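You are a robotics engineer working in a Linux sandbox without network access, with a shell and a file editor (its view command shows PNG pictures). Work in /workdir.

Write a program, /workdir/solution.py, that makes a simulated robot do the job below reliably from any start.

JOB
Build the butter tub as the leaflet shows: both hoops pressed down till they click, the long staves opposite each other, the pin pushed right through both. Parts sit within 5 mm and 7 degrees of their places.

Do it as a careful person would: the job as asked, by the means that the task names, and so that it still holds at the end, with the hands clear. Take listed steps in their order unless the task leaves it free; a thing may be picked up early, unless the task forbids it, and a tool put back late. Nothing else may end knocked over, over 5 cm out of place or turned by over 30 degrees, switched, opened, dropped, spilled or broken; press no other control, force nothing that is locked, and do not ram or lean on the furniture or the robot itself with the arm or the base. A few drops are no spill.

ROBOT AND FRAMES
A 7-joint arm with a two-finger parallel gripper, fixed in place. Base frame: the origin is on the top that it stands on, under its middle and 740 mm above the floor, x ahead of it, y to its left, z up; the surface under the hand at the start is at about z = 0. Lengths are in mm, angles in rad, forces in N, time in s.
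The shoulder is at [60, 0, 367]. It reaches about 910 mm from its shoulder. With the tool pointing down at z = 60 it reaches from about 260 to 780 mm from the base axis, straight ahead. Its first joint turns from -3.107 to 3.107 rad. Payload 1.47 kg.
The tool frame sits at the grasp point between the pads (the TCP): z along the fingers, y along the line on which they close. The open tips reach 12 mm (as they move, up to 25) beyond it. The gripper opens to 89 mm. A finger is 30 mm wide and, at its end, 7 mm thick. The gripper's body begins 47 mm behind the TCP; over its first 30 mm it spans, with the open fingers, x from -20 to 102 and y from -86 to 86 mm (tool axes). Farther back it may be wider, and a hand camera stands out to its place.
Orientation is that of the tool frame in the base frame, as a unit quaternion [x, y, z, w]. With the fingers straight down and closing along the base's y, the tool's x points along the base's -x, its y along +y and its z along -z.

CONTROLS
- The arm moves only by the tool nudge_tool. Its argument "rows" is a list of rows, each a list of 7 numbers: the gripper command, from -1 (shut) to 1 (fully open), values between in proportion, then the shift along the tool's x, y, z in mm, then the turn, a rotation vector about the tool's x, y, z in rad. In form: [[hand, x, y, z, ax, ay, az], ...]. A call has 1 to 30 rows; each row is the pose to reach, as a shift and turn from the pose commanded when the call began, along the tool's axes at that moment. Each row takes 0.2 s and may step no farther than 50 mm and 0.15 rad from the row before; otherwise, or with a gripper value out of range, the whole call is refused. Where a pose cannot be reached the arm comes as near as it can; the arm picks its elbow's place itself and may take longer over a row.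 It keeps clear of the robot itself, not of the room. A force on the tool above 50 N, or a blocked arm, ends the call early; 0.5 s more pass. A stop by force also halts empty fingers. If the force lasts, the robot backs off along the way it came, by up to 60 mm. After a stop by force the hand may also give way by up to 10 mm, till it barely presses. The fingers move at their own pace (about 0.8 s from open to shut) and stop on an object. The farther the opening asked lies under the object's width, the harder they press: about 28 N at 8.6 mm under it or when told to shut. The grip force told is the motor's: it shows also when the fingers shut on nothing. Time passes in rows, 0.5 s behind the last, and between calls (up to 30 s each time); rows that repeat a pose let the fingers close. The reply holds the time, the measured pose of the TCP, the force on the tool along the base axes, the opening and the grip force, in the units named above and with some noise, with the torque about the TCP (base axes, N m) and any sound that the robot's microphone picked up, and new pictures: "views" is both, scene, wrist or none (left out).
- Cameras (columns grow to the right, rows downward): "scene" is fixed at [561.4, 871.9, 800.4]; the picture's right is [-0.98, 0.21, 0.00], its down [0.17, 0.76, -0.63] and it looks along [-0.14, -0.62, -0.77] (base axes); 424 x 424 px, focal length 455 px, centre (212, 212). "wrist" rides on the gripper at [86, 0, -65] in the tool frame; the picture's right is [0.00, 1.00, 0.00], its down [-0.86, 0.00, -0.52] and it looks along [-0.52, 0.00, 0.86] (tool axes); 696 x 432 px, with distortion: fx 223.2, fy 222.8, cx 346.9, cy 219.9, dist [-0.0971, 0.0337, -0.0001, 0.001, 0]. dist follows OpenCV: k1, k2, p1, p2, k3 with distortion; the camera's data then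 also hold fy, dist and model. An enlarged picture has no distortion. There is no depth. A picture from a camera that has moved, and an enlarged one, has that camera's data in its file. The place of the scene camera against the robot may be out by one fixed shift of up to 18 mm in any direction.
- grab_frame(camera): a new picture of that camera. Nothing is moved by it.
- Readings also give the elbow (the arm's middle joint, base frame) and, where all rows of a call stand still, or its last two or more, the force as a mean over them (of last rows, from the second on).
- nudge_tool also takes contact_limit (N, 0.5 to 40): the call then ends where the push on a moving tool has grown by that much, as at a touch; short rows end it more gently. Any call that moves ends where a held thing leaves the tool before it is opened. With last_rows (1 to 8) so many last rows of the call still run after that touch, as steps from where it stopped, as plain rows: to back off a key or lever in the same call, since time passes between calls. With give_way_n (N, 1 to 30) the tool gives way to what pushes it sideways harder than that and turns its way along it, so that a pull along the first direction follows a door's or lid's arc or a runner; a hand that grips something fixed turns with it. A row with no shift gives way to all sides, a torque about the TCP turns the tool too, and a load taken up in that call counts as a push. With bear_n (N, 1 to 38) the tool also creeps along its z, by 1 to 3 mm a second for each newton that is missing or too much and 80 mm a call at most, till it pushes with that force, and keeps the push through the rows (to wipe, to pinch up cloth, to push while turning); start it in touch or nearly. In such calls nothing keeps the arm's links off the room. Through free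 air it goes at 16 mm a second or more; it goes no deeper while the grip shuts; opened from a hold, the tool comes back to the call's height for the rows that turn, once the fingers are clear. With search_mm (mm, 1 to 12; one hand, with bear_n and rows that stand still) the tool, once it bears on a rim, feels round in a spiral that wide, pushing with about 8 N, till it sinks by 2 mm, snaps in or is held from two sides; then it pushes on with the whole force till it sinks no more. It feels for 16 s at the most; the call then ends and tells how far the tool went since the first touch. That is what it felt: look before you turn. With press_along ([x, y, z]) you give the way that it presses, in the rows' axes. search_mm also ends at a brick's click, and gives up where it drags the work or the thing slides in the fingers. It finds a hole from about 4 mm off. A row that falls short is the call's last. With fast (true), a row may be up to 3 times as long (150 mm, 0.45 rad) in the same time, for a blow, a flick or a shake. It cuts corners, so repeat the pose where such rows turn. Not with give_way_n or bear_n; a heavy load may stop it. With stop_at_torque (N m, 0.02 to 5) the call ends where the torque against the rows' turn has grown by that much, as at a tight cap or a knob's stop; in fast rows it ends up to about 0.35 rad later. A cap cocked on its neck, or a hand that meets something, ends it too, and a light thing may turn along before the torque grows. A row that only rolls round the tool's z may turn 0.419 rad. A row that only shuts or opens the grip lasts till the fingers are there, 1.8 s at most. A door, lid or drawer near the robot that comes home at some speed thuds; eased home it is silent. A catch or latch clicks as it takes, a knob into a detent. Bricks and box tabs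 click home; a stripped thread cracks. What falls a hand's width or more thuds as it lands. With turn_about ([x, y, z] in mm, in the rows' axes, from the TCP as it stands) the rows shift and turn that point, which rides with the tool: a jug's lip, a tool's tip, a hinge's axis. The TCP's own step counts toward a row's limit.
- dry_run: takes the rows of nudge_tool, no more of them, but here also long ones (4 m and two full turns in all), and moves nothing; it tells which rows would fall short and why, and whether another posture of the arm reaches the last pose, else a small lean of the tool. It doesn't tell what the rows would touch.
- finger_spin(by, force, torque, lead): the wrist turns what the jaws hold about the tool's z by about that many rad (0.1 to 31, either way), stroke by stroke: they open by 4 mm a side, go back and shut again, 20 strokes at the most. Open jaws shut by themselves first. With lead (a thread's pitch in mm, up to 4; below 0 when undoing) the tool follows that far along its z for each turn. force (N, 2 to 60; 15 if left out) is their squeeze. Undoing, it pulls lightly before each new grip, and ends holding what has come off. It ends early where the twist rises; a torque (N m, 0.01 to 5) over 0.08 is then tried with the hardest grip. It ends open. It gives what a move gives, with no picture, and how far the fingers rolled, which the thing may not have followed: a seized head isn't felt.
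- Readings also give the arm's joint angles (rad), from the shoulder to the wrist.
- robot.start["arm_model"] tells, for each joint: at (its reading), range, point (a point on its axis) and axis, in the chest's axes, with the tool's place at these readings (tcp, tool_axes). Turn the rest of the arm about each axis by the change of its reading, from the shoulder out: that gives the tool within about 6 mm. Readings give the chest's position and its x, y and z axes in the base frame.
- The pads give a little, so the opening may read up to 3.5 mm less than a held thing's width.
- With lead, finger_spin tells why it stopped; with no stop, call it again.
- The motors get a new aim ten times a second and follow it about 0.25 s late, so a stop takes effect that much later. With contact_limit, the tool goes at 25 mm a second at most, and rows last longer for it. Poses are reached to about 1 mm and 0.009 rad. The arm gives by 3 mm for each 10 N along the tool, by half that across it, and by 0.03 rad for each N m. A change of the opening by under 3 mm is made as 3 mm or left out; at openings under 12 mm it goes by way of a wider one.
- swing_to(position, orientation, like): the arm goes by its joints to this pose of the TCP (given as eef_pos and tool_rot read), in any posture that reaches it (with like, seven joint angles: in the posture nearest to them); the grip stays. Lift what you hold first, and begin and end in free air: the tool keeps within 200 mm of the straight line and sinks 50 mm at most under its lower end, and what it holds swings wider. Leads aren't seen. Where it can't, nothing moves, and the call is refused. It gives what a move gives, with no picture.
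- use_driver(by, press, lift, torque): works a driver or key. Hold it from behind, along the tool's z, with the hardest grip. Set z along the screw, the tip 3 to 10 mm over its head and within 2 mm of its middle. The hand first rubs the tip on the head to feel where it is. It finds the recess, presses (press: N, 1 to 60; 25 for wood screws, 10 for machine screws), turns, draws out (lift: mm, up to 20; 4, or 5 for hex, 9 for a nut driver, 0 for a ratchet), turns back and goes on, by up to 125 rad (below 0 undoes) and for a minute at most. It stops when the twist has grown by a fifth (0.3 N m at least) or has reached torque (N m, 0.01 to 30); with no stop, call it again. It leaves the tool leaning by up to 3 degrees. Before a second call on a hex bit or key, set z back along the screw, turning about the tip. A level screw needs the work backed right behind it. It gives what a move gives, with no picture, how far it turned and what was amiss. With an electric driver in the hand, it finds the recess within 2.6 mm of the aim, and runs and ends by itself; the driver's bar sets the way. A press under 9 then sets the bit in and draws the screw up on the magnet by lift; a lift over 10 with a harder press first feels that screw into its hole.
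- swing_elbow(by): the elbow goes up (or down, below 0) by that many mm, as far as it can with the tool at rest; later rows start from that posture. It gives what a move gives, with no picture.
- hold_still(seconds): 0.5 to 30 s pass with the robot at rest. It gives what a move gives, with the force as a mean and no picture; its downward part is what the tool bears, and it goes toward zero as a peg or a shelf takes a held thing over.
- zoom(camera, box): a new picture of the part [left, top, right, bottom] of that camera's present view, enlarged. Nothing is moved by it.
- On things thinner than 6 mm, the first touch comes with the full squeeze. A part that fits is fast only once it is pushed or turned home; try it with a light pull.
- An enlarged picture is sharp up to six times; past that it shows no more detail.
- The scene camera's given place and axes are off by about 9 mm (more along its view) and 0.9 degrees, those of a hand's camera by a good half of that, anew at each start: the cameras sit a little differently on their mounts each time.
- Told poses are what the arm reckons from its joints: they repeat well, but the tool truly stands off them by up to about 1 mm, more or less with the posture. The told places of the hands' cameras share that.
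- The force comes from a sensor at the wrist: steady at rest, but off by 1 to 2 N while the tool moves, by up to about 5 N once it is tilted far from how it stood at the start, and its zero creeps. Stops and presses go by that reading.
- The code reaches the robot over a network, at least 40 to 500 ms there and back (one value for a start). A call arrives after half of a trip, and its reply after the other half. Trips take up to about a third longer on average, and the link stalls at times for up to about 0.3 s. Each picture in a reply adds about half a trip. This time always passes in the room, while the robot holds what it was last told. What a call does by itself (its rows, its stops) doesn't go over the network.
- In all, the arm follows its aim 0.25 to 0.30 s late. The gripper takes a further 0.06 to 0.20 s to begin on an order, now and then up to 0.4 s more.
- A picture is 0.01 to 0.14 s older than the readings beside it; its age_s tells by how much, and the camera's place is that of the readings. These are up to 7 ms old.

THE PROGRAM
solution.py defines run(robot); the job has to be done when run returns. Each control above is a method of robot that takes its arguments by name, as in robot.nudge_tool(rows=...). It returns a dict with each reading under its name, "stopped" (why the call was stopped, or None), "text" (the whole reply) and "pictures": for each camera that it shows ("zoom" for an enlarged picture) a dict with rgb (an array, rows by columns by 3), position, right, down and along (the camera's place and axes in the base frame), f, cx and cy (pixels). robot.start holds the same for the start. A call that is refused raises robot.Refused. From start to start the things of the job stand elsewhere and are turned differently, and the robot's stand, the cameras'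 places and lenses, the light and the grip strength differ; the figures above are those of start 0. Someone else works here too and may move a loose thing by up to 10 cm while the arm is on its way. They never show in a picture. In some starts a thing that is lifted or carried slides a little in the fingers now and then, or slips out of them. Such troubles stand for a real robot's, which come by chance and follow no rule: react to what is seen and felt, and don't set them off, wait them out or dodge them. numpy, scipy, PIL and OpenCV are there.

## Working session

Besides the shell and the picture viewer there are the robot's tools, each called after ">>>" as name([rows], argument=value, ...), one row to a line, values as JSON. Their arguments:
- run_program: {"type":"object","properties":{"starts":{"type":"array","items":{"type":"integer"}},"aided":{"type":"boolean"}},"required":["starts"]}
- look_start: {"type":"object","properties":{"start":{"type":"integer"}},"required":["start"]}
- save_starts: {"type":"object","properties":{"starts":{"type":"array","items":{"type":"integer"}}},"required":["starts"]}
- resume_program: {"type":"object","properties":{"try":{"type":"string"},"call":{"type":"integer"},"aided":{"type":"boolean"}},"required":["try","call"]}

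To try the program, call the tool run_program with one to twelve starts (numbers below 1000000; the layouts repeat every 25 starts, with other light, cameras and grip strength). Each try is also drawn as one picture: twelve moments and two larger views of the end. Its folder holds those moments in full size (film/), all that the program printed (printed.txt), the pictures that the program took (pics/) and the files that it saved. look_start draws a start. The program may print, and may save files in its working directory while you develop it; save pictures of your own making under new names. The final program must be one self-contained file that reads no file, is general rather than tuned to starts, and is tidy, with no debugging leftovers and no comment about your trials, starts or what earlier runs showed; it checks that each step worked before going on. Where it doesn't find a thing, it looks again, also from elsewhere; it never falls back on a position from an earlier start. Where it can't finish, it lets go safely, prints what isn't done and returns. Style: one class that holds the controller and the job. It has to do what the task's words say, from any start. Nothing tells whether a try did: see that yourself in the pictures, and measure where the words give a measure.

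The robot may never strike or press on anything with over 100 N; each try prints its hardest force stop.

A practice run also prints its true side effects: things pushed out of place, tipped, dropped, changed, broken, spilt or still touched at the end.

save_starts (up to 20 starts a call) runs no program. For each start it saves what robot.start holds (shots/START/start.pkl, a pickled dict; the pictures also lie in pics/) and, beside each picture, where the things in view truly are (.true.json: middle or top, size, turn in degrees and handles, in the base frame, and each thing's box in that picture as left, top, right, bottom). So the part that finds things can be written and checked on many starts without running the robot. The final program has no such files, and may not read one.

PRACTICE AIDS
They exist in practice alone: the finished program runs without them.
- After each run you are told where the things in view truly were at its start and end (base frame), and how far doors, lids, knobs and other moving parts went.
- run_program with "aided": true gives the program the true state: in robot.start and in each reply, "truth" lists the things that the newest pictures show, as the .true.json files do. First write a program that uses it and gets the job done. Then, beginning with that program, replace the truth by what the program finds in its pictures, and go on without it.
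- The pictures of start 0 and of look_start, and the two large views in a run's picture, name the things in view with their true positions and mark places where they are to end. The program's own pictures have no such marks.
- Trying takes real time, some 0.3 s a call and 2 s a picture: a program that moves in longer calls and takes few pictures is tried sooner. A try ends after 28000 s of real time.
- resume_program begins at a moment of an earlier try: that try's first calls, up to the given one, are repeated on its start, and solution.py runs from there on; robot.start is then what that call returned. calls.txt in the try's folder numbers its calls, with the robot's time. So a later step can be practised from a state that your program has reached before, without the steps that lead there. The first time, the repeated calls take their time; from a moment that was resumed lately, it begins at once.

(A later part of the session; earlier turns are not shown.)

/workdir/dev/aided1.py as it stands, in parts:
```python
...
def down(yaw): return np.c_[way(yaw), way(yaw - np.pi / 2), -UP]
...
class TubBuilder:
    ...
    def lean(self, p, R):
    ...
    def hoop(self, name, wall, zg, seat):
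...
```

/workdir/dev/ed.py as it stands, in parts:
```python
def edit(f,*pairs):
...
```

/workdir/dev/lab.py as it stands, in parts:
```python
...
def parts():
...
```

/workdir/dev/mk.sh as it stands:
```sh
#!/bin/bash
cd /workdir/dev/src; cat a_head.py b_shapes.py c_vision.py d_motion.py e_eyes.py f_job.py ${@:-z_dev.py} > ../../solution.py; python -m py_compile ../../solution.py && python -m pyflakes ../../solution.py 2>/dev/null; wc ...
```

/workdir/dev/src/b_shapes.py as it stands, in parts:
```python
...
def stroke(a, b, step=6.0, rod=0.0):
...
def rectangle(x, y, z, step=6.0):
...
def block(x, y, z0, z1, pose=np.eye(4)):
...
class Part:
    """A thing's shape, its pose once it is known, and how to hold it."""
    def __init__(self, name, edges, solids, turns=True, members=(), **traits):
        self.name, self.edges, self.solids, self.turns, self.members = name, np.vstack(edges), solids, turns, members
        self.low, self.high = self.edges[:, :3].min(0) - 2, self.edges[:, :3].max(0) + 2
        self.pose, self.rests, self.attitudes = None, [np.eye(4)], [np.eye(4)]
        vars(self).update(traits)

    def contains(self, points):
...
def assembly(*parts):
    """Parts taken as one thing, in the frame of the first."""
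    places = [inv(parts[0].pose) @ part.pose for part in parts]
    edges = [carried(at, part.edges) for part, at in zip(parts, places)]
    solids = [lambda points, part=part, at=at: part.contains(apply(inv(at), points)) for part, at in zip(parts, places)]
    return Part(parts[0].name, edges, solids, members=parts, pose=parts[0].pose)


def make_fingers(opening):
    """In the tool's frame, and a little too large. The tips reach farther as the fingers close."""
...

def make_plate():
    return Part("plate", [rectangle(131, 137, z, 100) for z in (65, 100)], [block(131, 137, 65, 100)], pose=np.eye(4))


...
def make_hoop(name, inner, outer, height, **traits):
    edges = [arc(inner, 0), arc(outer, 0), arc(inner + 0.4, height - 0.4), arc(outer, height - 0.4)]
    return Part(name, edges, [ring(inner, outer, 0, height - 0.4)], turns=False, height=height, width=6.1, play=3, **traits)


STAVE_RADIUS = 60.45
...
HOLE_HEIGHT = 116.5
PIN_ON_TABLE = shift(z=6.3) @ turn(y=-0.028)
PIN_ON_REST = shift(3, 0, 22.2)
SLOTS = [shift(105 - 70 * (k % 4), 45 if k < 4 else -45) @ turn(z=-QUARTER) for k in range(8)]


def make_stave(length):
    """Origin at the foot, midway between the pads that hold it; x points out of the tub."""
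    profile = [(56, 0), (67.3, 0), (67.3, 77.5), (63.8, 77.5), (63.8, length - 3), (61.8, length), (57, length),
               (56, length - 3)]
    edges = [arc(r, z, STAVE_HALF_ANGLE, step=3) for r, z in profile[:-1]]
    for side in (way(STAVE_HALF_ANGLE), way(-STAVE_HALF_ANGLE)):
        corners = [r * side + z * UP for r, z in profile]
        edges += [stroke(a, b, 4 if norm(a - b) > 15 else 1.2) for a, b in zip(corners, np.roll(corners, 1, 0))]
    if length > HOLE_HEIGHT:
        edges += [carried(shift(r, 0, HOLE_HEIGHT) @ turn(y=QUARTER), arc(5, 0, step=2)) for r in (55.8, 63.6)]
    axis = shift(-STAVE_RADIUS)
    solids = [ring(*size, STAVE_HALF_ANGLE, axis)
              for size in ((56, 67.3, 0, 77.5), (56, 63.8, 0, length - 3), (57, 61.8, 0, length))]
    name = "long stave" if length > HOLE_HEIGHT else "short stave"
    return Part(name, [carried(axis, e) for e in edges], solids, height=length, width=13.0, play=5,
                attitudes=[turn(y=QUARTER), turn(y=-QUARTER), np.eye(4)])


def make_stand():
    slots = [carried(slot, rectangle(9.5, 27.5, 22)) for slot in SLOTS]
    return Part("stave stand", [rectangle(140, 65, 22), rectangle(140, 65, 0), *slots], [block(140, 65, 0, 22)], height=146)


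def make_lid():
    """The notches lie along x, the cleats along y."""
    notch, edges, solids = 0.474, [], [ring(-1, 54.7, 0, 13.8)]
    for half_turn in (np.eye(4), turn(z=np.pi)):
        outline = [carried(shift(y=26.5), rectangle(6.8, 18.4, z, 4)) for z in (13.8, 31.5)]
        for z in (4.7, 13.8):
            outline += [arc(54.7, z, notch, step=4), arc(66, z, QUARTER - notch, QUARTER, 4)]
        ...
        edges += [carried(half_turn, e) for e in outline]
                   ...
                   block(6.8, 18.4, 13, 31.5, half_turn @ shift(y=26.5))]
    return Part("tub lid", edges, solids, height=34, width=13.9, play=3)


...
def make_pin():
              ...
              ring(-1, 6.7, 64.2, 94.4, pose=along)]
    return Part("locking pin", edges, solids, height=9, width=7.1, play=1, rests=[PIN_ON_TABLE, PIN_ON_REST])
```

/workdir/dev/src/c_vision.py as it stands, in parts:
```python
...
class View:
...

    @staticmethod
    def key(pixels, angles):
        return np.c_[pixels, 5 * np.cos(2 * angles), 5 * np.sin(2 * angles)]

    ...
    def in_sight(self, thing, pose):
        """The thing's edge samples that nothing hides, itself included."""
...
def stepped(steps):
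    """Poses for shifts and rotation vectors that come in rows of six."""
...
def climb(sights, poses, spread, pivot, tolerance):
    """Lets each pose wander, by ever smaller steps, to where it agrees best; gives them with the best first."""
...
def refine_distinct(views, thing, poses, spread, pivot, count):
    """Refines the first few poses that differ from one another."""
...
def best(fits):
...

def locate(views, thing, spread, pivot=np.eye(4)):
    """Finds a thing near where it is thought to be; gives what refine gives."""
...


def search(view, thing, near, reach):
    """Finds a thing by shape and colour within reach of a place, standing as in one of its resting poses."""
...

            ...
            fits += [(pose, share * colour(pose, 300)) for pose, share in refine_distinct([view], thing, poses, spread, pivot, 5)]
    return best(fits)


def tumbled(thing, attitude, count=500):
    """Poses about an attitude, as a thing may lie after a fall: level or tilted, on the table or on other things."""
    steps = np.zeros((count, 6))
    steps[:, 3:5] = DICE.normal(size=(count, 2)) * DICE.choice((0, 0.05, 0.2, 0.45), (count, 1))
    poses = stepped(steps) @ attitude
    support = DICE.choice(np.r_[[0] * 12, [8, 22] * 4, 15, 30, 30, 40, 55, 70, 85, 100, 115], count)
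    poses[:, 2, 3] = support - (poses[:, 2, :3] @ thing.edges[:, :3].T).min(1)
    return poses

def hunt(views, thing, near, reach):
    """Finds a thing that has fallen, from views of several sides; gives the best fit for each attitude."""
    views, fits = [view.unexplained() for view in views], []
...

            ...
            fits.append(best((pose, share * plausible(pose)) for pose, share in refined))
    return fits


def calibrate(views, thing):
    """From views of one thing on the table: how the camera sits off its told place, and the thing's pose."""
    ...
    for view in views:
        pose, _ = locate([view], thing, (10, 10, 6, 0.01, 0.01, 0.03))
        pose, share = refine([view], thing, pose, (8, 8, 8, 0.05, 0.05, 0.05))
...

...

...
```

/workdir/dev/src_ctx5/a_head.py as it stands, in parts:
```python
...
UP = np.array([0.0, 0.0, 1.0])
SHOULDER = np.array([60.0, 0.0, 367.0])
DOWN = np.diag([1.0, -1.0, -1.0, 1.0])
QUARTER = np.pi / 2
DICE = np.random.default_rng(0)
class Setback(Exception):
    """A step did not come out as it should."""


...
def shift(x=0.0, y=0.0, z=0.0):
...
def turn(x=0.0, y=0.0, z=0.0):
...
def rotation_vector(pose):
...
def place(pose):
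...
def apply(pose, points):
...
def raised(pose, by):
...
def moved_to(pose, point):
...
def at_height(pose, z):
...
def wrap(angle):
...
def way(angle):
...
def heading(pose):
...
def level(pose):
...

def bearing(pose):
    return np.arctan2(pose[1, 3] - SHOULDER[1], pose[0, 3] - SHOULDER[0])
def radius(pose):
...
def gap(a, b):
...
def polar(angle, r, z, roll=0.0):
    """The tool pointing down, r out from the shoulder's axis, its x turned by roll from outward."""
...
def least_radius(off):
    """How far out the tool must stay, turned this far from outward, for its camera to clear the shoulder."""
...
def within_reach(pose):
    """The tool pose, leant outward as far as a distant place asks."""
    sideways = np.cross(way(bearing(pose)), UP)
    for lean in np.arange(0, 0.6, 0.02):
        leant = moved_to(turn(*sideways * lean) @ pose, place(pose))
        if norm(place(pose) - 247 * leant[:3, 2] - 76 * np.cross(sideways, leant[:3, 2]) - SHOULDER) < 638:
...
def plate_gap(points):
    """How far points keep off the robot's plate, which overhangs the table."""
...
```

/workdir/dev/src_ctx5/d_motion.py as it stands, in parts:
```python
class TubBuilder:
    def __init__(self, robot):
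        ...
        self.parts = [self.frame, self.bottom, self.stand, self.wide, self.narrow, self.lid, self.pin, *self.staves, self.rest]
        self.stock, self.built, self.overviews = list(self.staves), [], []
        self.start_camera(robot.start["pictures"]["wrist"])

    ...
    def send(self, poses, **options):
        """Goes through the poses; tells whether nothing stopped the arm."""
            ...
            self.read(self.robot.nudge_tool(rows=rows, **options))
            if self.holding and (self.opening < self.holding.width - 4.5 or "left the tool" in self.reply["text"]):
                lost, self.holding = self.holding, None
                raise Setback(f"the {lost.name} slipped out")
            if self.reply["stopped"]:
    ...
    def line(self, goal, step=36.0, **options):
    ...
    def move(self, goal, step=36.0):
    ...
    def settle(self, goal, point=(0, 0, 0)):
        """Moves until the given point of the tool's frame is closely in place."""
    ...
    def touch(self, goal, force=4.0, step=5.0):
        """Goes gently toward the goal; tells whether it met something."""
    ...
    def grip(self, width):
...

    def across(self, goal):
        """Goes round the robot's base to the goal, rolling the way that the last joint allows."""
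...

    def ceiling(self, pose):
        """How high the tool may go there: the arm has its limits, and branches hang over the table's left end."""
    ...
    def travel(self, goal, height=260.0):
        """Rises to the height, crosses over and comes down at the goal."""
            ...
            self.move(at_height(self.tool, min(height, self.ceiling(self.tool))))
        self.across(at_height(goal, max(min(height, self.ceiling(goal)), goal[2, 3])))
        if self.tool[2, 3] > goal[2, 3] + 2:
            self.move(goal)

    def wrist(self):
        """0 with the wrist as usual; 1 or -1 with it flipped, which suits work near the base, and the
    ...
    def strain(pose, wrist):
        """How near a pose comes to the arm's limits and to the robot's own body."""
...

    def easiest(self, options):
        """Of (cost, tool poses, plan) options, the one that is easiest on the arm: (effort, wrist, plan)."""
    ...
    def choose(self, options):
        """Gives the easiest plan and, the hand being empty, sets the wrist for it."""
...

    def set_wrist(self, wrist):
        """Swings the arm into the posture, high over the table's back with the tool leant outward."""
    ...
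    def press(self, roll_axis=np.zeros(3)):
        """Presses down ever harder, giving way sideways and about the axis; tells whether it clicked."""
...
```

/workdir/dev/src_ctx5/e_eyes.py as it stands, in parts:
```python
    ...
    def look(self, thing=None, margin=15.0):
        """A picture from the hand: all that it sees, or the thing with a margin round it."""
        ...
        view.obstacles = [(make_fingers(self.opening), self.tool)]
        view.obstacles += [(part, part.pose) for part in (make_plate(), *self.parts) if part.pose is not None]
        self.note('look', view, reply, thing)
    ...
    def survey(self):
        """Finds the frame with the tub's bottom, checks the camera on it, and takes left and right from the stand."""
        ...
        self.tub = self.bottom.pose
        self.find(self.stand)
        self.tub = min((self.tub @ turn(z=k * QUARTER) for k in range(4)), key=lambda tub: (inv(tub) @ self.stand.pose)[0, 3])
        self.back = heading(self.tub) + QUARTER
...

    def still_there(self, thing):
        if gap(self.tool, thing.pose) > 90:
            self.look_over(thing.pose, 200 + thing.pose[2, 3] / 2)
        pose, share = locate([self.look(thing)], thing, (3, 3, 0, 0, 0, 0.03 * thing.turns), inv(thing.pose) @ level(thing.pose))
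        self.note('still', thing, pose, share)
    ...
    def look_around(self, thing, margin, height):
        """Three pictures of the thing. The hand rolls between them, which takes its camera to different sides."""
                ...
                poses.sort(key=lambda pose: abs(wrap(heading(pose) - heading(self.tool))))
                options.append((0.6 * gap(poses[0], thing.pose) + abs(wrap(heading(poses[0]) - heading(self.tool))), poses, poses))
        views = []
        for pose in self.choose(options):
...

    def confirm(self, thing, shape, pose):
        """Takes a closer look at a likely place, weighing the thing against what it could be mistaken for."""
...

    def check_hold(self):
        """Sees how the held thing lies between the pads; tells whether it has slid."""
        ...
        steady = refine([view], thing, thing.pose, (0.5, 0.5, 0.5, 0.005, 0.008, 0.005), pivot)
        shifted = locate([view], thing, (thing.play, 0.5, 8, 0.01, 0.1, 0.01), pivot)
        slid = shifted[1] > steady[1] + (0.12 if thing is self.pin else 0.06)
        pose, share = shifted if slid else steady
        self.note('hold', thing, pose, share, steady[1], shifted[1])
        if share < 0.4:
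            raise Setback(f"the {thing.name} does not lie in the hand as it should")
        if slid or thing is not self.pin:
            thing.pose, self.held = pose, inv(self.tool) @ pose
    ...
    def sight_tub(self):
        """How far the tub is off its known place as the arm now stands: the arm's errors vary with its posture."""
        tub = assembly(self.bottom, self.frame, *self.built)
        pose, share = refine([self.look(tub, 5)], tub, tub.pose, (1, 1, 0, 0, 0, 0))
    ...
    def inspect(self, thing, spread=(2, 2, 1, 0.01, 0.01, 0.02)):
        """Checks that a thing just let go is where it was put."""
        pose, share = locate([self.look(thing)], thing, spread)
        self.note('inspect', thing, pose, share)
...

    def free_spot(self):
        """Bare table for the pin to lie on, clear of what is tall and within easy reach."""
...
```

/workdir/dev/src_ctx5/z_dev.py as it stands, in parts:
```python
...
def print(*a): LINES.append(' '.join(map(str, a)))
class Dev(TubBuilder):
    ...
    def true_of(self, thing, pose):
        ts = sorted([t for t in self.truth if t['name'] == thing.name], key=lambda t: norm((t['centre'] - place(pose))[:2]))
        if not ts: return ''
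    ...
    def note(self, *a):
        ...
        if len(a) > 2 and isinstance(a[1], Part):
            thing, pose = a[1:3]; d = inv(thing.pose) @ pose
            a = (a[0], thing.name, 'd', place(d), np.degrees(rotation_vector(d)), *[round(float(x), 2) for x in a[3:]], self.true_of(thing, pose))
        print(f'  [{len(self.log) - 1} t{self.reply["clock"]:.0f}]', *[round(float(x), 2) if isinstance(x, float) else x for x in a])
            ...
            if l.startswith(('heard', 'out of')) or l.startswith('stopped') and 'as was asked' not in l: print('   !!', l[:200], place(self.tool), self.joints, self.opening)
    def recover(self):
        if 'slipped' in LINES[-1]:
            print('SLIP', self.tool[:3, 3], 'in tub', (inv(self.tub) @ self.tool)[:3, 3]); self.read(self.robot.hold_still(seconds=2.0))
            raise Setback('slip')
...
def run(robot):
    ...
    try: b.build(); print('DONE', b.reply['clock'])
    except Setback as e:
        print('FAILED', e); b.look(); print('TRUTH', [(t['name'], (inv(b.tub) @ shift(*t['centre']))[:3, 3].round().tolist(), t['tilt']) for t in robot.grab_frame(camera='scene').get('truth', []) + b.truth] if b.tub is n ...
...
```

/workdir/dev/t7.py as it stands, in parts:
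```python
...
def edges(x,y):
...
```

View /workdir/dev/a.png

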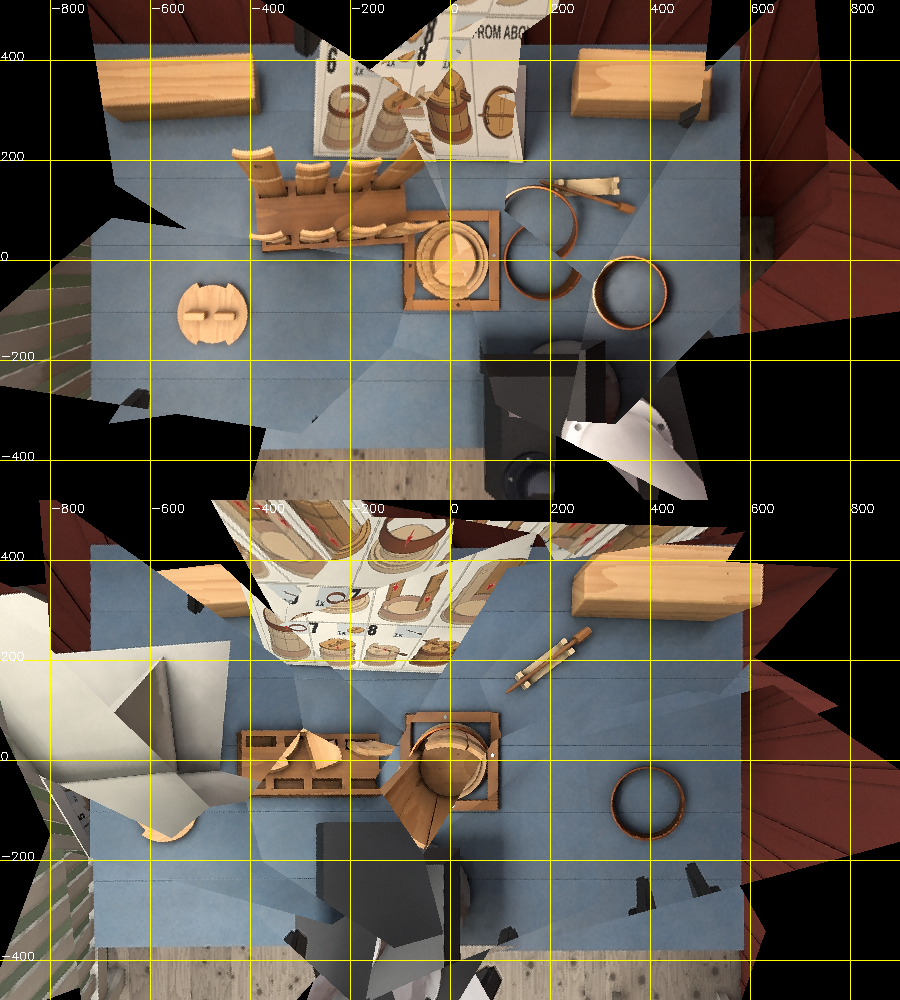

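```bash
cd /workdir/dev; cat > e2.py <<'E'
from ed import edit
edit('a_head.py',
('''    """A step did not come out as it should."""
''','''    """A step did not come out as it should; it may be tried again."""


class DeadEnd(Exception):
    """The job cannot be finished."""
'''),
('def bearing(pose):','''def lean(tool):
    return np.arccos(np.clip(-tool[2, 2], -1, 1))


def straightened(tool):
    """The tool pose turned, by the shortest way, to point down."""
    axis = np.cross(UP, tool[:3, 2])
    return moved_to(turn(*axis * lean(tool) / (norm(axis) + 1e-9)) @ tool, place(tool))


def bearing(pose):'''),
('''    for lean in np.arange(0, 0.6, 0.02):
        leant = moved_to(turn(*sideways * lean) @ pose, place(pose))''','''    for angle in np.arange(0, 0.6, 0.02):
        leant = moved_to(turn(*sideways * angle) @ pose, place(pose))'''))
edit('b_shapes.py',
('''        self.pose, self.rests, self.attitudes = None, [np.eye(4)], [np.eye(4)]
        vars(self).update(traits)
''','''        self.pose, self.last_seen = None, None
        self.rests, self.attitudes = [np.eye(4)], [np.eye(4)]
        vars(self).update(traits)

    def outline(self, pose=None):
        return apply(self.pose if pose is None else pose, self.edges[:, :3])

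    def on_table(self, pose):
        return raised(pose, -self.outline(pose)[:, 2].min())

    def lose(self):
        self.last_seen, self.pose = self.pose, None
'''),
('members=parts, pose=parts[0].pose)','members=parts, places=places, pose=parts[0].pose)'),
('def make_plate():','''def hand_points(opening):
    """Points that fill the fingers, the palm and the camera, in the tool's frame."""
    fingers = DICE.uniform((-15, -90, -46), (15, 90, 26), (8000, 3))
    palm = DICE.uniform((-22, -opening / 2 - 43, -110), (22, opening / 2 + 43, -46), (600, 3))
    camera = DICE.uniform((22, -30, -90), (103, 30, -46), (400, 3))
    return np.vstack([fingers[make_fingers(opening).contains(fingers)] - 3 * UP, palm, camera])


def make_patch(spot, half):
    return Part("patch of table", [rectangle(half, half, 0, 50)], [], pose=shift(*place(spot)))


def make_plate():'''),
('''range(8)]


def make_stave''','''range(8)]
SEATS = [(138 if angle in (0, 180) else 100, turn(z=np.radians(angle)) @ shift(STAVE_RADIUS, 0, 16))
         for angle in (0, 180, 90, 45, 135, -90, -45, -135)]


def make_stave'''),
('height=length, width=13.0, play=5,','height=length, play=5,'),
('height=height, width=6.1, play=3','height=height, play=3'),
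('height=34, width=13.9, play=3','height=34, play=3'),
('height=9, width=7.1, play=1','height=9, play=1'),
('[block(140, 65, 0, 22)], height=146)','[block(140, 65, 0, 22)])'))
edit('d_motion.py',
('        self.stock, self.built, self.overviews = list(self.staves), [], []\n','''        self.plate = make_plate()
        self.placed, self.clicked, self.overviews = [], [], []
'''),
('''            if self.holding and (self.opening < self.holding.width - 4.5 or "left the tool" in self.reply["text"]):
                lost, self.holding = self.holding, None
''','''            if self.holding and (self.opening < 2.5 or "left the tool" in self.reply["text"]):
                lost, self.holding = self.holding, None
                lost.lose()
'''),
('    def across(self, goal):','    def ceiling(','''    def across(self, goal, height=0.0):
        """Goes round the robot's base to the goal, short of the leaflet, rolling the way that the last joint allows."""
        start = self.tool
        a0, a1 = (wrap(bearing(pose) - self.back) for pose in (start, goal))
        roll = self.joints[6] + a1 - a0
        spin = roll - wrap(roll - heading(goal) + heading(start))
        tilt = rotation_vector(inv(start) @ turn(z=-spin) @ goal)
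        t = np.linspace(0, 1, 400)
        a, r = a0 + t * (a1 - a0), 1 / ((1 - t) / radius(start) + t / radius(goal))
        r = np.minimum(r, max(290, r[0] * np.cos(a0), r[-1] * np.cos(a1)) / np.maximum(np.cos(a), 0.01))
        least = least_radius(bearing(start) - heading(start) + t * (a1 - a0 - spin))
        least = least if self.wrist() else np.maximum(least, 285)
        r = np.maximum(r, least - max(0, least[0] - r[0], least[-1] - r[-1]))
        path = np.c_[SHOULDER[0] + r * np.cos(self.back + a), r * np.sin(self.back + a), (1 - t) * start[2, 3] + t * goal[2, 3]]
        path[:, 2] = np.maximum(path[:, 2], [min(height, self.ceiling(shift(*point))) for point in path])
        rows = np.maximum(norm(np.diff(path, axis=0), axis=1) / 38, max(abs(spin) + norm(tilt), 0.01) / 0.12 / len(t))
        run = np.r_[0, np.cumsum(rows)]
        stops = np.searchsorted(run, np.linspace(0, run[-1], int(np.ceil(run[-1])) + 1)[1:] - 1e-9)
        poses = [moved_to(turn(z=t[k] * spin) @ start @ turn(*tilt * t[k]), path[k]) for k in stops]
        if not self.send([within_reach(pose) for pose in poses]) and "out of reach" not in self.reply["text"]:
            raise Setback("the arm met something on its way")
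        if norm(place(self.tool) - place(goal)) > 6:
            self.move(goal, 8)

'''),
('goal[2, 3])))\n        if self.tool[2, 3] > goal','goal[2, 3])), height)\n        if self.tool[2, 3] > goal'),
('    def wrist(self):','''    def withdraw(self, by):
        """Backs off along the fingers, and brings a tool that leans far upright."""
        self.move(self.tool @ shift(z=-by))
        if lean(self.tool) > 0.4:
            self.move(raised(straightened(self.tool), 90))

    def wrist(self):'''),
('    @staticmethod\n    def strain','    def easiest','''    def strain(self, pose, wrist):
        """How near a pose comes to the arm's limits, to the robot's own body and, with the elbow, to the branches."""
        r, z, off = radius(pose @ shift(z=-247)), pose[2, 3], bearing(pose) - heading(pose)
        if wrist:
            first_joint = bearing(pose) - wrist * np.interp(r, [200, 480], [2.1, 1.1])
            elbow = apply(inv(self.tub), SHOULDER + 270 * way(first_joint))
            reach = max(0, np.interp(z, [30, 100], [215, 140]) - r, 3 * (r - 520)) + 100 * max(0, abs(first_joint) - 2.7)
            reach += 4 + 0.5 * abs(first_joint) + (wrist > 0) * 3 * max(0, 220 - r) + 5 * max(0, -450 - elbow[0])
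        else:
            elbow_near_pole = -1.5 < bearing(pose) < 0
            reach = max(0, 2 * ((290 if z < 100 or elbow_near_pole else 250) - r), r - 705)
        roll = max(0, abs(wrap(off + (np.pi + 0.75) * wrist)) - (2.2 if wrist else 2.4))
        hand = apply(pose, np.array([[100.0, 0, -46], [-50, 0, -60], [0, 45, -30], [0, -45, -30]]))
        return (reach + 40 * roll + 600 * max(0, roll - 0.5) + 2 * max(0, least_radius(off) - r)
                + 3 * max(0, 30 - plate_gap(hand).min()))

    def known(self):
        return [part for part in self.parts if part.pose is not None]

    def crowding(self, poses, opening):
        """For each tool pose, how much of the hand would be in the table or in a thing."""
        poses = np.array(poses)
        points = hand_points(opening) @ poses[:, :3, :3].swapaxes(1, 2) + poses[:, None, :3, 3]
        inside = [part.contains(apply(inv(part.pose), points)) for part in (self.plate, *self.known())]
        return 6.0 * np.any([points[..., 2] < 0, *inside], axis=0).sum(1)

    def by_leaflet(self, pose):
        """How far the hand reaches into the room behind the tub where the leaflet may stand."""
        x, y, z = apply(inv(self.tub) @ pose, np.array([[105.0, 0, -46], [0, 80, -46], [0, -80, -46], [0, 0, 20]])).T
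        return max(0, np.min([y - 130 - 0.36 * z, 240 - x, x + 400, 3 * (290 - z)], axis=0).max())

'''))
edit('e_eyes.py',
('(make_plate(), *self.parts) if part.pose is not None]','(self.plate, *self.known())]'),
('        self.find(self.stand)\n        self.tub = min','    def still_there','''        self.stand.pose = np.eye(4)
        for stave, slot in zip(self.staves, SLOTS):
            stave.pose = slot @ shift(1, 0, 8)
        self.find_stand(seen=False)
        self.tub = min((self.tub @ turn(z=k * QUARTER) for k in range(4)), key=lambda tub: (inv(tub) @ self.stand.pose)[0, 3])
        self.back = heading(self.tub) + QUARTER
        for thing in (self.lid, self.pin, self.rest, self.narrow, self.wide):
            self.find(thing)

    def stocked_stand(self):
        """The stand, taken as one thing with the staves that are in its slots."""
        return assembly(self.stand, *(stave for stave in self.staves if stave.pose is not None
                                      and norm((inv(self.stand.pose) @ stave.pose)[:3, 3] / (150, 75, 15), np.inf) < 1))

    def find_stand(self, seen=True):
        stocked = self.stocked_stand()
        stocked.pose = stocked.pose if seen else None
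        for part in stocked.members:
            part.pose = None
        self.find(stocked)
        for part, at in zip(stocked.members, stocked.places):
            part.pose = stocked.pose @ at

    def look_over(self, spot, height):
        """Takes the empty hand to where it sees the spot well."""
        poses = [polar(bearing(spot), r, height, roll) for r in range(260, 660, 20) for roll in (-QUARTER, QUARTER)]
        pose = self.choose([(0.15 * gap(pose, spot) + abs(wrap(heading(pose) - heading(self.tool))) + 3 * self.by_leaflet(pose),
                             [pose], pose) for pose in poses])
        self.travel(at_height(pose, min(height, self.ceiling(pose))))

    def find(self, thing):
        """Looks for a thing where it was last seen, then all over the table."""
        if thing.pose is not None:
            if self.still_there(thing):
                return
            thing.lose()
        last = thing.last_seen
        if last is None:
            last, merit = best(search(view, thing, place(view.pose), 450) for view in self.overviews)
            self.note('guess', thing.name, merit)
            last = last if merit > 0.15 else None
        spots = [self.tub @ shift(x, y) for x in (-520, -260, 0, 220, 440) for y in (-150, 90)]
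        spots.sort(key=lambda spot: -min(gap(spot, view.pose) for view in self.overviews) if last is None else gap(spot, last))
        find_at = self.find_resting if thing.last_seen is None or thing.members else self.find_fallen
        for spot in spots if last is None else [last, *spots]:
            thing.pose = find_at(thing, spot)
            if thing.pose is not None:
                return
        raise DeadEnd(f"the {thing.name} is nowhere to be seen")

'''),
('''                options.append((0.6 * gap(poses[0], thing.pose) + abs(wrap(heading(poses[0]) - heading(self.tool))), poses, poses))
''','''                cost = 0.6 * gap(poses[0], thing.pose) + abs(wrap(heading(poses[0]) - heading(self.tool)))
                options.append((cost + 3 * max(map(self.by_leaflet, poses)), poses, poses))
'''),
('    def confirm(self','    def check_hold','''    def find_resting(self, thing, spot):
        """The pose of a thing that stands as it was laid out, weighed against what it could be mistaken for."""
        height = 270 if thing.members else 200
        self.look_over(spot, height)
        self.overviews = [*self.overviews[-8:], self.look()]
        pose, merit = search(self.overviews[-1], thing, place(spot), 280)
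        self.note('search', thing.name, merit)
        if merit < 0.17:
            return None
        twin = copy(thing)
        twin.pose = pose
        views = self.look_around(twin, 25, height)
        eye, rivals = place(views[0].pose), [pose @ turn(z=np.pi)] * bool(thing.members)
        for rest in thing.rests:
            point = eye + (place(pose) - eye) * (rest[2, 3] - eye[2]) / (pose[2, 3] - eye[2])
            rivals.append(moved_to(level(pose) @ rest, point))
        fits = [slide_fit(views, thing, rival, 4) for rival in rivals]
        pose, share = best(fits)
        self.note('confirm', thing.name, [round(float(f[1]), 2) for f in fits])
        if thing is self.wide or thing is self.narrow:
            if slide_fit(views, self.narrow if thing is self.wide else self.wide, pose, 4)[1] > share:
                return None
        return pose if share > 0.5 else None

    def find_fallen(self, thing, spot):
        """The pose of a thing that may lie any way, and on other things."""
        pose, share = hunt(self.look_around(make_patch(at_height(spot, 20), 140), 10, 270), thing, place(spot), 250)
        self.note('hunt', thing.name, share)
        if share < 0.33:
            return None
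        middle = pose @ shift(*(thing.low + thing.high) / 2)
        views = self.look_around(make_patch(middle, 0.6 * (thing.high - thing.low).max()), 5, 200 + middle[2, 3] / 2)
        pose, share = hunt(views, thing, place(middle), 100)
        self.note('closer', thing.name, share)
        if share < 0.45:
            return None
        if thing in self.staves:
            pose = right_end_up(views, thing, pose)
        if thing is self.pin:
            pose = level(pose) @ turn(y=-np.arcsin(pose[2, 0]))
        for rest in thing.rests:
            if norm(pose[2, :3] - rest[2, :3]) < 0.035 and abs(pose[2, 3] - rest[2, 3]) < 2.5:
                pose, _ = slide_fit(views, thing, at_height(level(pose), 0) @ shift(z=rest[2, 3]) @ moved_to(rest, np.zeros(3)), 1.5)
        self.note('fallen', thing, pose, share)
        return pose

    def review(self, group, staves):
        """Sees how the staves of a group stand after a mishap; those that are gone count as lost."""
        views = self.look_around(group, 20, 250)
        for stave in staves:
            pose, share = locate(views, stave, stave.pose, (2, 2, 1.5, 0.12, 0.12, 0.06))
            self.note('review', stave, pose, share)
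            stave.pose = pose
            if share < 0.5:
                stave.lose()

    def track(self, thing):
        """Looks again at a thing that the hand is nearing."""
        view, spread, stocked = self.look(thing), 5, self.stocked_stand()
        if thing in stocked.members:
            pose, share = slide_fit([view], stocked, stocked.pose, 4)
            self.note('stand share', share)
            for part, at in zip(stocked.members, stocked.places):
                part.pose = (pose if share > 0.45 else stocked.pose) @ at
            view.obstacles[2:], spread = [(part, part.pose) for part in self.known()], 1.5
        pose, share = slide_fit([view], thing, thing.pose, spread)
        self.note('track', thing, pose, share)
        if share < 0.45:
            raise Setback(f"the {thing.name} is no longer where it was")
        thing.pose = pose

'''),
('''locate([self.look(thing)], thing, (3, 3, 0, 0, 0, 0.03 * thing.turns), inv(thing.pose) @ level(thing.pose))''','slide_fit([self.look(thing)], thing, thing.pose, 3)'),
('''        shifted = locate([view], thing, (thing.play''','''        shifted = locate([view], thing, thing.pose, (thing.play'''),
('''        self.note('hold',''','''        if share < 0.4:
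            slid, (pose, share) = True, locate([view], thing, thing.pose, (8, 2, 8, 0.2, 0.3, 0.05), pivot)
        self.note('hold','''),
('self.frame, *self.built)','self.frame, *self.placed, *self.seated().values())'),
('locate([self.look(thing)], thing, spread)','locate([self.look(thing)], thing, thing.pose, spread)'),
('    def free_spot(self):',None,'''    def seated(self):
        """The staves that stand in their places in the tub, by the place's number."""
        staves = {}
        for k, (length, seat) in enumerate(SEATS):
            ends = np.array([0 * UP, length * UP])
            for stave in self.known():
                if stave in self.staves and stave.height == length and stave is not self.holding:
                    if (abs(apply(inv(self.tub @ seat) @ stave.pose, ends) - ends) < (3, 4.5, 4)).all() and (self.tub @ seat)[:3, 0] @ stave.pose[:3, 0] > 0.9:
                        staves[k] = stave
        return staves

    def free_spot(self, thing):
        """Bare table within easy reach, its x square to the arm, with room beside it for a hand that leans."""
        others = np.vstack([np.vstack([part.outline(), place(part.pose)]) for part in (self.plate, *self.known()) if part is not thing])
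        low, tall = cKDTree(others[:, :2]), cKDTree(others[others[:, 2] > 45, :2])
        length, width = (95, 20) if thing is self.pin else (60, 45) if thing in self.staves else (60, 60)
        ground = rectangle(length, width, 0, 15)[:, :3]
        lane = stroke((-100, 0, 0), (300, 0, 0), 30)[:, :3]

        def cost(spot):
            x, y = (inv(self.tub) @ spot)[:2, 3]
            crowding = 2 * max(0, 30 - low.query(apply(spot, ground)[:, :2])[0].min())
            crowding += max(0, 100 - tall.query(apply(spot, lane)[:, :2])[0].min()) + max(0, min(y - 50, 340 - x))
            return 3 * crowding + max(0, 350 - radius(spot), radius(spot) - 470) + 0.03 * np.hypot(x - 250, y)
        spots = [self.tub @ shift(x, y) for x in range(-460, 481, 20) for y in range(-260, 181, 20)]
        spot = min((shift(*place(spot)) @ turn(z=bearing(spot) - QUARTER) for spot in spots), key=cost)
        self.note('spot', (inv(self.tub) @ spot)[:2, 3], cost(spot), radius(spot))
        return spot

'''))
edit('c_vision.py',
('def locate(','def search(','''def locate(views, thing, pose, spread, pivot=np.eye(4)):
    """Finds a thing near where it is thought to be; gives what refine gives."""
    spread = np.array(spread, float)
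    sights = [(view, DICE.permutation(view.in_sight(thing, pose))[:150]) for view in views]
    seeds = pose @ pivot @ stepped(DICE.normal(size=(24, 6)) * spread * 0.7) @ inv(pivot)
    poses = climb(sights, seeds, spread / 2, pivot, spread[:3].max() / 3)
    return best(refine_distinct(views, thing, [pose, *poses], spread, pivot, 4))


def slide_fit(views, thing, pose, spread):
    """Locates a thing that keeps its height and its tilt."""
    return locate(views, thing, pose, (spread, spread, 0, 0, 0, 0.03 * thing.turns), inv(pose) @ level(pose))


'''),
('from views of several sides; gives the best fit for each attitude."""','from views of several sides; gives what refine gives."""'),
('''    return fits


''','''    return best(fits)


def right_end_up(views, stave, pose):
    """A stave's two ends look much alike: of the pose and its reverse, the one that fits better."""
    middle = shift(z=stave.height / 2)
    poses = pose, pose @ middle @ turn(x=np.pi) @ inv(middle)
    return best(locate(views, stave, pose, (2, 2, 2, 0.04, 0.04, 0.04), middle) for pose in poses)[0]


'''),
('locate([view], thing, (10, 10','locate([view], thing, thing.pose, (10, 10'))
E
python e2.py && cat > src/f_job.py <<'E'
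    # ------------------------------------------------------------ handling

    def take(self, thing, grasp, opening, width=None):
        """Grips the thing at a tool pose given in its own frame, looking at it on the way down."""
        def target(back):
            return within_reach(thing.pose @ grasp) @ shift(z=-back)
        clear = 33 - thing.outline(inv(grasp))[:, 2].min()
        self.grip(opening)
        self.travel(target(clear + 55))
        self.track(thing)
        self.move(target(clear))
        self.track(thing)
        self.settle(target(clear))
        if self.touch(target(0), step=8) and norm(place(self.tool) - place(target(0))) > 3:
            raise Setback(f"the fingers met something on the way to the {thing.name}")
        self.grip(0)
        if self.opening < 4 or width and abs(self.opening - width) > 2:
            raise Setback(f"the fingers did not close on the {thing.name}")
        # The pads square the thing up; only its place and pitch between them are its own.
        change = inv(self.tool) @ thing.pose @ grasp
        self.held = shift(change[0, 3], 0, change[2, 3]) @ turn(y=rotation_vector(change)[1]) @ inv(grasp)
        self.holding, self.slid, thing.last_seen = thing, False, None

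    def roomy(self, options, opening):
        """The options, with those made dearer whose first pose leans or takes the hand near other things."""
        poses = [poses[0] for _, poses, _ in options]
        return [(option[0] + crowding + 0.5 * self.by_leaflet(pose) + 100 * lean(pose) ** 2, *option[1:])
                for option, pose, crowding in zip(options, poses, self.crowding(poses, opening))]

    def aim(self, goal):
        """The tool pose that puts the held thing at the goal."""
        return goal @ inv(self.held)

    def lift(self, by):
        self.move(raised(self.tool, 26), step=8)
        out = way(bearing(self.holding.pose))
        clear = next(d for d in range(0, 400, 5) if plate_gap(self.holding.outline() * (1, 1, 0) + d * out).min() > 12)
        if clear:
            self.move(shift(*clear * out) @ self.tool, step=15)
        self.move(raised(self.tool, by - 26))
        self.check_hold()

    def carry(self, tool, height):
        """Takes the held thing over to this pose of the tool, with its underside at the height on the way."""
        self.travel(tool, height + self.tool[2, 3] - self.holding.outline()[:, 2].min())
        self.check_hold()

    def lower(self, goal, force=4.0, beyond=3.0):
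        """Sets the held thing down; gives how far above the goal it came to rest."""
        self.touch(self.aim(raised(goal, -beyond)), force)
        return self.holding.pose[2, 3] - goal[2, 3]

    def release(self, goal, margin=10.0, rise=70.0):
        thing, self.holding = self.holding, None
        thing.pose = goal
        self.grip(self.opening + margin)
        self.withdraw(rise)

    def put_down(self, goal):
        """Carries the held thing to a free place, turns it there as the goal asks and lets it go."""
        height = 30 + norm(self.holding.outline(self.held), axis=1).max()
        self.carry(at_height(straightened(self.aim(goal)), height), 175)
        self.move(self.aim(raised(goal, 30)))
        self.check_hold()
        self.settle(self.aim(raised(goal, 12)))
        self.lower(goal, 2.5, 8)
        self.release(goal, 14)

    def set_aside(self):
        """Puts the held thing on the table, the way up that it hangs."""
        thing = self.holding
        self.move(raised(self.tool, 12), step=6)
        self.move(raised(straightened(self.tool), 40))
        self.check_hold()
        hanging = min(thing.attitudes, key=lambda attitude: -attitude[2, :3] @ thing.pose[2, :3])
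        spot = self.free_spot(thing) @ shift(50 * (hanging[2, 2] < 0.5))
        goals = [thing.on_table(spot @ turn(z=a) @ hanging) for a in np.arange(4) * QUARTER][::1 + 3 * (hanging[2, 2] < 0.5)]
        if thing is self.pin:
            goals = [spot @ turn(z=a) @ PIN_ON_TABLE for a in (0, np.pi)]
        elif thing is self.wide or thing is self.narrow or thing is self.lid:
            goals = [spot @ turn(z=a) for a in np.arange(4) * QUARTER]
        self.put_down(min(goals, key=lambda goal: self.strain(self.aim(goal), self.wrist())))

    # ------------------------------------------------------------ hoops

    def set_hoop(self, hoop):
        self.find(hoop)
        options = []
        for a in np.radians(np.arange(0, 360, 30)):
            for roll in (QUARTER, -QUARTER):
                grasp = shift(hoop.wall, 0, hoop.height + (9 if hoop is self.wide else 15)) @ turn(z=roll) @ DOWN
                pose = hoop.pose @ turn(z=heading(self.tub) + a - heading(hoop.pose))
                for b in (0, -0.8, 0.8):
                    goal = self.tub @ turn(z=QUARTER + b) @ shift(z=hoop.seat)
                    cost = 10 * abs(wrap(a - 1)) + 5 * abs(b) + 30 * max(0, -(inv(self.tub) @ goal @ grasp)[0, 0])
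                    options.append((cost, [pose @ grasp, goal @ grasp], (pose, grasp, goal)))
        hoop.pose, grasp, goal = self.choose(self.roomy(options, 36))
        self.take(hoop, grasp, 36, 6.1)
        self.held = inv(grasp)
        self.lift(90)
        top = 30 if hoop is self.wide else 154
        self.carry(self.aim(at_height(goal, top + 35)), 200)
        goal = self.sight_tub() @ goal
        self.settle(self.aim(at_height(goal, top + 6)), place(self.held))
        proud = self.lower(goal, beyond=1.0 if hoop is self.wide else -9)
        self.note('hoop proud', proud)
        if proud > (3 if hoop is self.wide else 15):
            self.move(self.aim(at_height(goal, top + 20)), step=10)
            raise Setback(f"the {hoop.name} caught on the way down")
        self.release(goal, 8)
        self.inspect(hoop, (2, 2, 1, 0.01, 0.01, 0))
        self.placed.append(hoop)

    def click_wide(self):
        """The pin, laid across the hoop, brings the fingertips' push to both its sides."""
        across = shift(15, 0, self.wide.seat + self.wide.height + 4)
        goal = self.fetch_pin(-15, [self.tub @ turn(z=a) @ across for a in (0.5, -0.5, 1.2)])
        self.carry(self.aim(raised(goal, 35)), 117)
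        self.lay_pin(goal)
        self.grip(0)
        middle = self.pin.pose @ shift((inv(self.pin.pose) @ self.tub)[0, 3])
        self.settle(moved_to(straightened(self.tool), place(middle) + 31.5 * UP))
        if not self.press():
            raise Setback("the wide hoop did not click")
        self.pin.pose, self.wide.pose = raised(self.pin.pose, -1.4), at_height(self.wide.pose, 12)
        self.clicked.append(self.wide)

    def click_narrow(self):
        """One finger presses on the near rim, the other on the pin, whose head lies on the far rim."""
        across = shift(0.8, 0, 121.3) @ turn(y=-0.021)
        goal = self.fetch_pin(0, [self.tub @ turn(z=a * QUARTER) @ across for a in (1, 0.5, 1.5, -0.5)])
        self.carry(self.aim(raised(goal, 65)), 178)
        goal = self.sight_tub() @ goal
        bar = goal @ inv(across)
        self.lay_pin(goal)
        self.note('pin on narrow', (inv(bar) @ self.pin.pose)[:3, 3])
        if not -1.7 < (inv(bar) @ self.pin.pose)[0, 3] < 3.5:
            raise Setback("the pin does not lie well across the hoop")
        options = []
        for side in (1, -1):
            finger = bar @ turn(z=0.366 * side) @ shift(-69.1, 0, 114.4) @ turn(z=-0.106 * side)
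            for roll in (QUARTER, -QUARTER):
                pose = finger @ turn(y=-np.radians(7.3)) @ shift(47.9, 0, 12) @ turn(z=roll) @ DOWN
                options.append((0, [pose], (pose, -finger[:3, 1])))
        pose, axis = self.choose(options)
        self.travel(raised(pose, 55), 200)
        self.grip(89)
        self.move(raised(pose, 12))
        self.settle(raised(pose, 4), (0, 0, 12))
        if not self.press(axis):
            raise Setback("the narrow hoop did not click")
        self.narrow.pose = at_height(self.narrow.pose, 93.5)
        self.clicked.append(self.narrow)

    # ------------------------------------------------------------ staves

    def top_grasps(self, stave):
        point = shift(0, 0, 94) if stave.height == 100 else shift(-1.5, 0, 125)
        return [point @ turn(z=roll) @ DOWN for roll in (QUARTER, -QUARTER)]

    def is_ready(self, stave):
        """Whether the stave stands so that it can be taken by its top."""
        return stave.pose[2, 2] > 0.85 and self.crowding([stave.pose @ grasp for grasp in self.top_grasps(stave)], 27).min() < 20

    def fill_ring(self):
        """Sets the next stave. One that has fallen is stood up first, as soon as there is room to take it."""
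        seated = self.seated()
        spare = [stave for stave in self.staves if stave not in seated.values()]
        ready = [stave for stave in spare if self.is_ready(stave)]
        seats = [(length, seat) for k, (length, seat) in enumerate(SEATS)
                 if k not in seated and any(stave.height == length for stave in ready)]
        for stave in spare:
            if stave not in ready and (not seats or min(grasp[0] for grasp in self.side_grasps(stave)) < 150):
                return self.stand_up(stave)
        length, seat = seats[0]
        self.set_stave([stave for stave in ready if stave.height == length], self.tub @ seat)

    def side_grasps(self, stave):
        """Ways to take a stave from its side: (cost, grasp, opening, the stave's attitude with that side up)."""
        grasps = []
        for around in np.arange(12) * np.pi / 6:
            lying = stave.on_table(turn(y=-QUARTER) @ turn(z=around))
            if (stave.pose @ inv(lying))[2, 2] > 0 or abs(stave.pose[2, 2]) > 0.7:
                low, high = stave.outline(lying).min(0), stave.outline(lying).max(0)
                opening, options = high[1] - low[1] + 14, []
                for along in (25, 55, stave.height - 25):
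                    for pitch in (0, -0.3, 0.3, -0.7, 0.7, -1.2, 1.2):
                        tips = shift(-along, (low[1] + high[1]) / 2, max(0, high[2] - 25) + 15 * abs(np.sin(pitch)))
                        for roll in (0, np.pi):
                            grasp = inv(lying) @ tips @ turn(y=pitch) @ shift(z=22) @ turn(z=roll) @ DOWN
                            cost = 60 * abs(np.sin(2 * around)) + 30 * abs(np.sin(around)) + 0.2 * abs(along - 55)
                            options.append((cost, [stave.pose @ grasp], grasp))
                grasps += [(cost, grasp, opening, lying) for cost, _, grasp in self.roomy(options, opening)]
        return grasps

    def stand_up(self, stave):
        """Stands a fallen stave on the table or, where the hand cannot take it for that, lays it there first."""
        self.find(stave)
        spot, options = self.free_spot(stave), []
        for cost, grasp, opening, lying in sorted(self.side_grasps(stave), key=lambda grasp: grasp[0])[:60]:
            flat, upright = spot @ shift(stave.height / 2) @ lying, stave.on_table(spot @ turn(y=QUARTER) @ lying)
            for more, goal in ((150, flat), (0, upright)):
                if lean(goal @ grasp) < 1.3:
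                    cramped = self.crowding([raised(goal @ grasp, 1)], opening)[0] + 20 * lean(goal @ grasp)
                    options.append((cost + more + cramped, [stave.pose @ grasp, goal @ grasp], (grasp, opening, goal)))
        grasp, opening, goal = self.choose(options)
        self.note('rescue', np.degrees([lean(stave.pose @ grasp), lean(goal @ grasp)]), place(grasp), opening, 'upright', goal[2, 2])
        self.take(stave, grasp, opening)
        self.lift(60)
        self.put_down(goal)
        stave.lose()
        self.find(stave)

    def set_stave(self, staves, goal):
        outward = np.sign(radius(goal) - radius(self.tub)) if staves[0].height == 138 else 1
        stave, grasp = self.choose([(-0.1 * outward * radius(stave.pose), [stave.pose @ grasp, goal @ grasp], (stave, grasp))
                                    for stave in staves for grasp in self.top_grasps(stave)])
        self.take(stave, grasp, 27, 13.0 if stave.height == 100 else 10.0)
        self.lift(135)
        self.carry(self.aim(goal @ shift(12, 0, 165)), 185)
        if self.touch(self.aim(goal @ shift(12, 0, 36)), step=10):
            raise Setback("the stave met something on the way down")
        goal = self.sight_tub() @ goal
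        self.check_hold()
        self.settle(self.aim(goal @ shift(5, 0, 32)), place(self.held))
        self.settle(self.aim(goal @ shift(-0.5, 0, 29)), place(self.held))
        proud = self.lower(goal, 5, 4)
        if proud > 1.5:
            self.note('first', proud, self.reply['wrist_force'])
            self.check_hold()
            proud = self.lower(goal, 10, 5)
        self.note('stave proud', proud, self.reply['wrist_force'])
        if proud > 12:
            raise Setback("the stave caught on the way down")
        self.release(goal, 11, 215 - self.tool[2, 3])
        self.inspect(stave)
        if stave not in self.seated().values():
            raise Setback("the stave does not stand well in its place")

    # ------------------------------------------------------------ lid

    def draw_lid_nearer(self):
        """Slides a distant lid in under the fingertips, which rest on its top beside the cleats."""
        start = min((self.lid.pose @ shift(x, 0, 41) for x in (36, -36)), key=radius) @ turn(z=QUARTER) @ DOWN
        if abs(wrap(heading(start) - bearing(start))) > QUARTER:
            start = start @ turn(z=np.pi)
        self.choose([(0, [start], None)])
        self.grip(0)
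        self.travel(within_reach(raised(start, 50)))
        self.track(self.lid)
        self.touch(raised(within_reach(start), -6), 3)
        pull = way(bearing(start)) * (680 - radius(self.lid.pose))
        self.line(shift(*pull) @ self.tool, 6, bear_n=7, press_along=(-self.tool[2, :3]).tolist())
        self.note('drag', self.reply['wrist_force'])
        self.move(raised(self.tool, 60))
        self.lid.pose = shift(*pull) @ self.lid.pose
        self.find(self.lid)

    def set_lid(self):
        self.find(self.lid)
        if radius(self.lid.pose) > 705:
            self.draw_lid_nearer()
        options = []
        for roll in (QUARTER, -QUARTER):
            grasp = shift(z=44) @ turn(z=roll) @ DOWN
            for goal in (self.tub @ shift(z=110), self.tub @ shift(z=110) @ turn(z=np.pi)):
                options.append((0, [self.lid.pose @ grasp, goal @ grasp], (grasp, goal)))
        grasp, goal = self.choose(self.roomy(options, 36))
        self.take(self.lid, grasp, 36, 13.9)
        self.lift(70)
        self.carry(self.aim(raised(goal, 75)), 194)
        goal = self.sight_tub() @ goal
        self.settle(self.aim(raised(goal, 48)), place(self.held))
        proud = self.lower(goal)
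        self.note('lid proud', proud)
        if proud > 3:
            raise Setback("the lid caught on the way down")
        self.release(goal, 16)
        self.inspect(self.lid)
        self.placed.append(self.lid)
        self.line_of_holes = self.pin_line()

    # ------------------------------------------------------------ pin

    def pin_options(self, alongs, goals, reaches=(0,)):
        """Ways to take the pin at one of these places along it, as deep as there is room, and bring it to a goal."""
        options = []
        for along in alongs:
            lowest = min((pose @ shift(along))[2, 3] for pose in (self.pin.pose, *goals))
            point = shift(along, 0, max(8 if along > 70 else 12, 26 - lowest))
            for k, roll in enumerate((0,) if along > 70 else (0, np.pi)):
                grasp = point @ turn(z=roll) @ DOWN
                options += [(8 * rank + 3 * k + 0.3 * abs(along - alongs[0]),
                             [self.pin.pose @ grasp] + [goal @ shift(out) @ grasp for out in reaches], (grasp, goal))
                            for rank, goal in enumerate(goals)]
        return options

    def take_pin(self, options):
        grasp, goal = self.choose(options)
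        self.take(self.pin, grasp, 32, 16.3 if grasp[0, 3] > 70 else 7.1)
        self.lift(50 if self.pin.pose[2, 0] ** 2 < 0.05 else 130)
        return goal

    def park_pin(self):
        """Lays the pin on its rest or, if no one posture of the arm suits both that and the tub, on the table."""
        self.find(self.pin)
        rest_is_handy = min(radius(self.tub), radius(self.rest.pose)) > 290 or radius(self.rest.pose) < 525
        if rest_is_handy:
            ends = sorted((self.rest.pose @ turn(z=a) for a in (0, np.pi)), key=lambda end: -end[:3, 0] @ self.tub[:3, 0])
            goals = [end @ PIN_ON_REST for end in ends]
        else:
            goals = [self.free_spot(self.pin) @ PIN_ON_TABLE]
        goal = self.take_pin(self.roomy(self.pin_options((0, 80, -78), goals), 32))
        self.carry(self.aim(raised(goal, 50)), 178 if self.seated() else 117)
        if rest_is_handy:
            on_rest = inv(self.rest.pose) @ goal
            self.track(self.rest)
            goal = self.rest.pose @ on_rest
        self.lay_pin(goal)

    def lay_pin(self, goal):
        self.settle(self.aim(raised(goal, 15)))
        self.lower(goal, 2, 8)
        self.release(goal, 12, 60)
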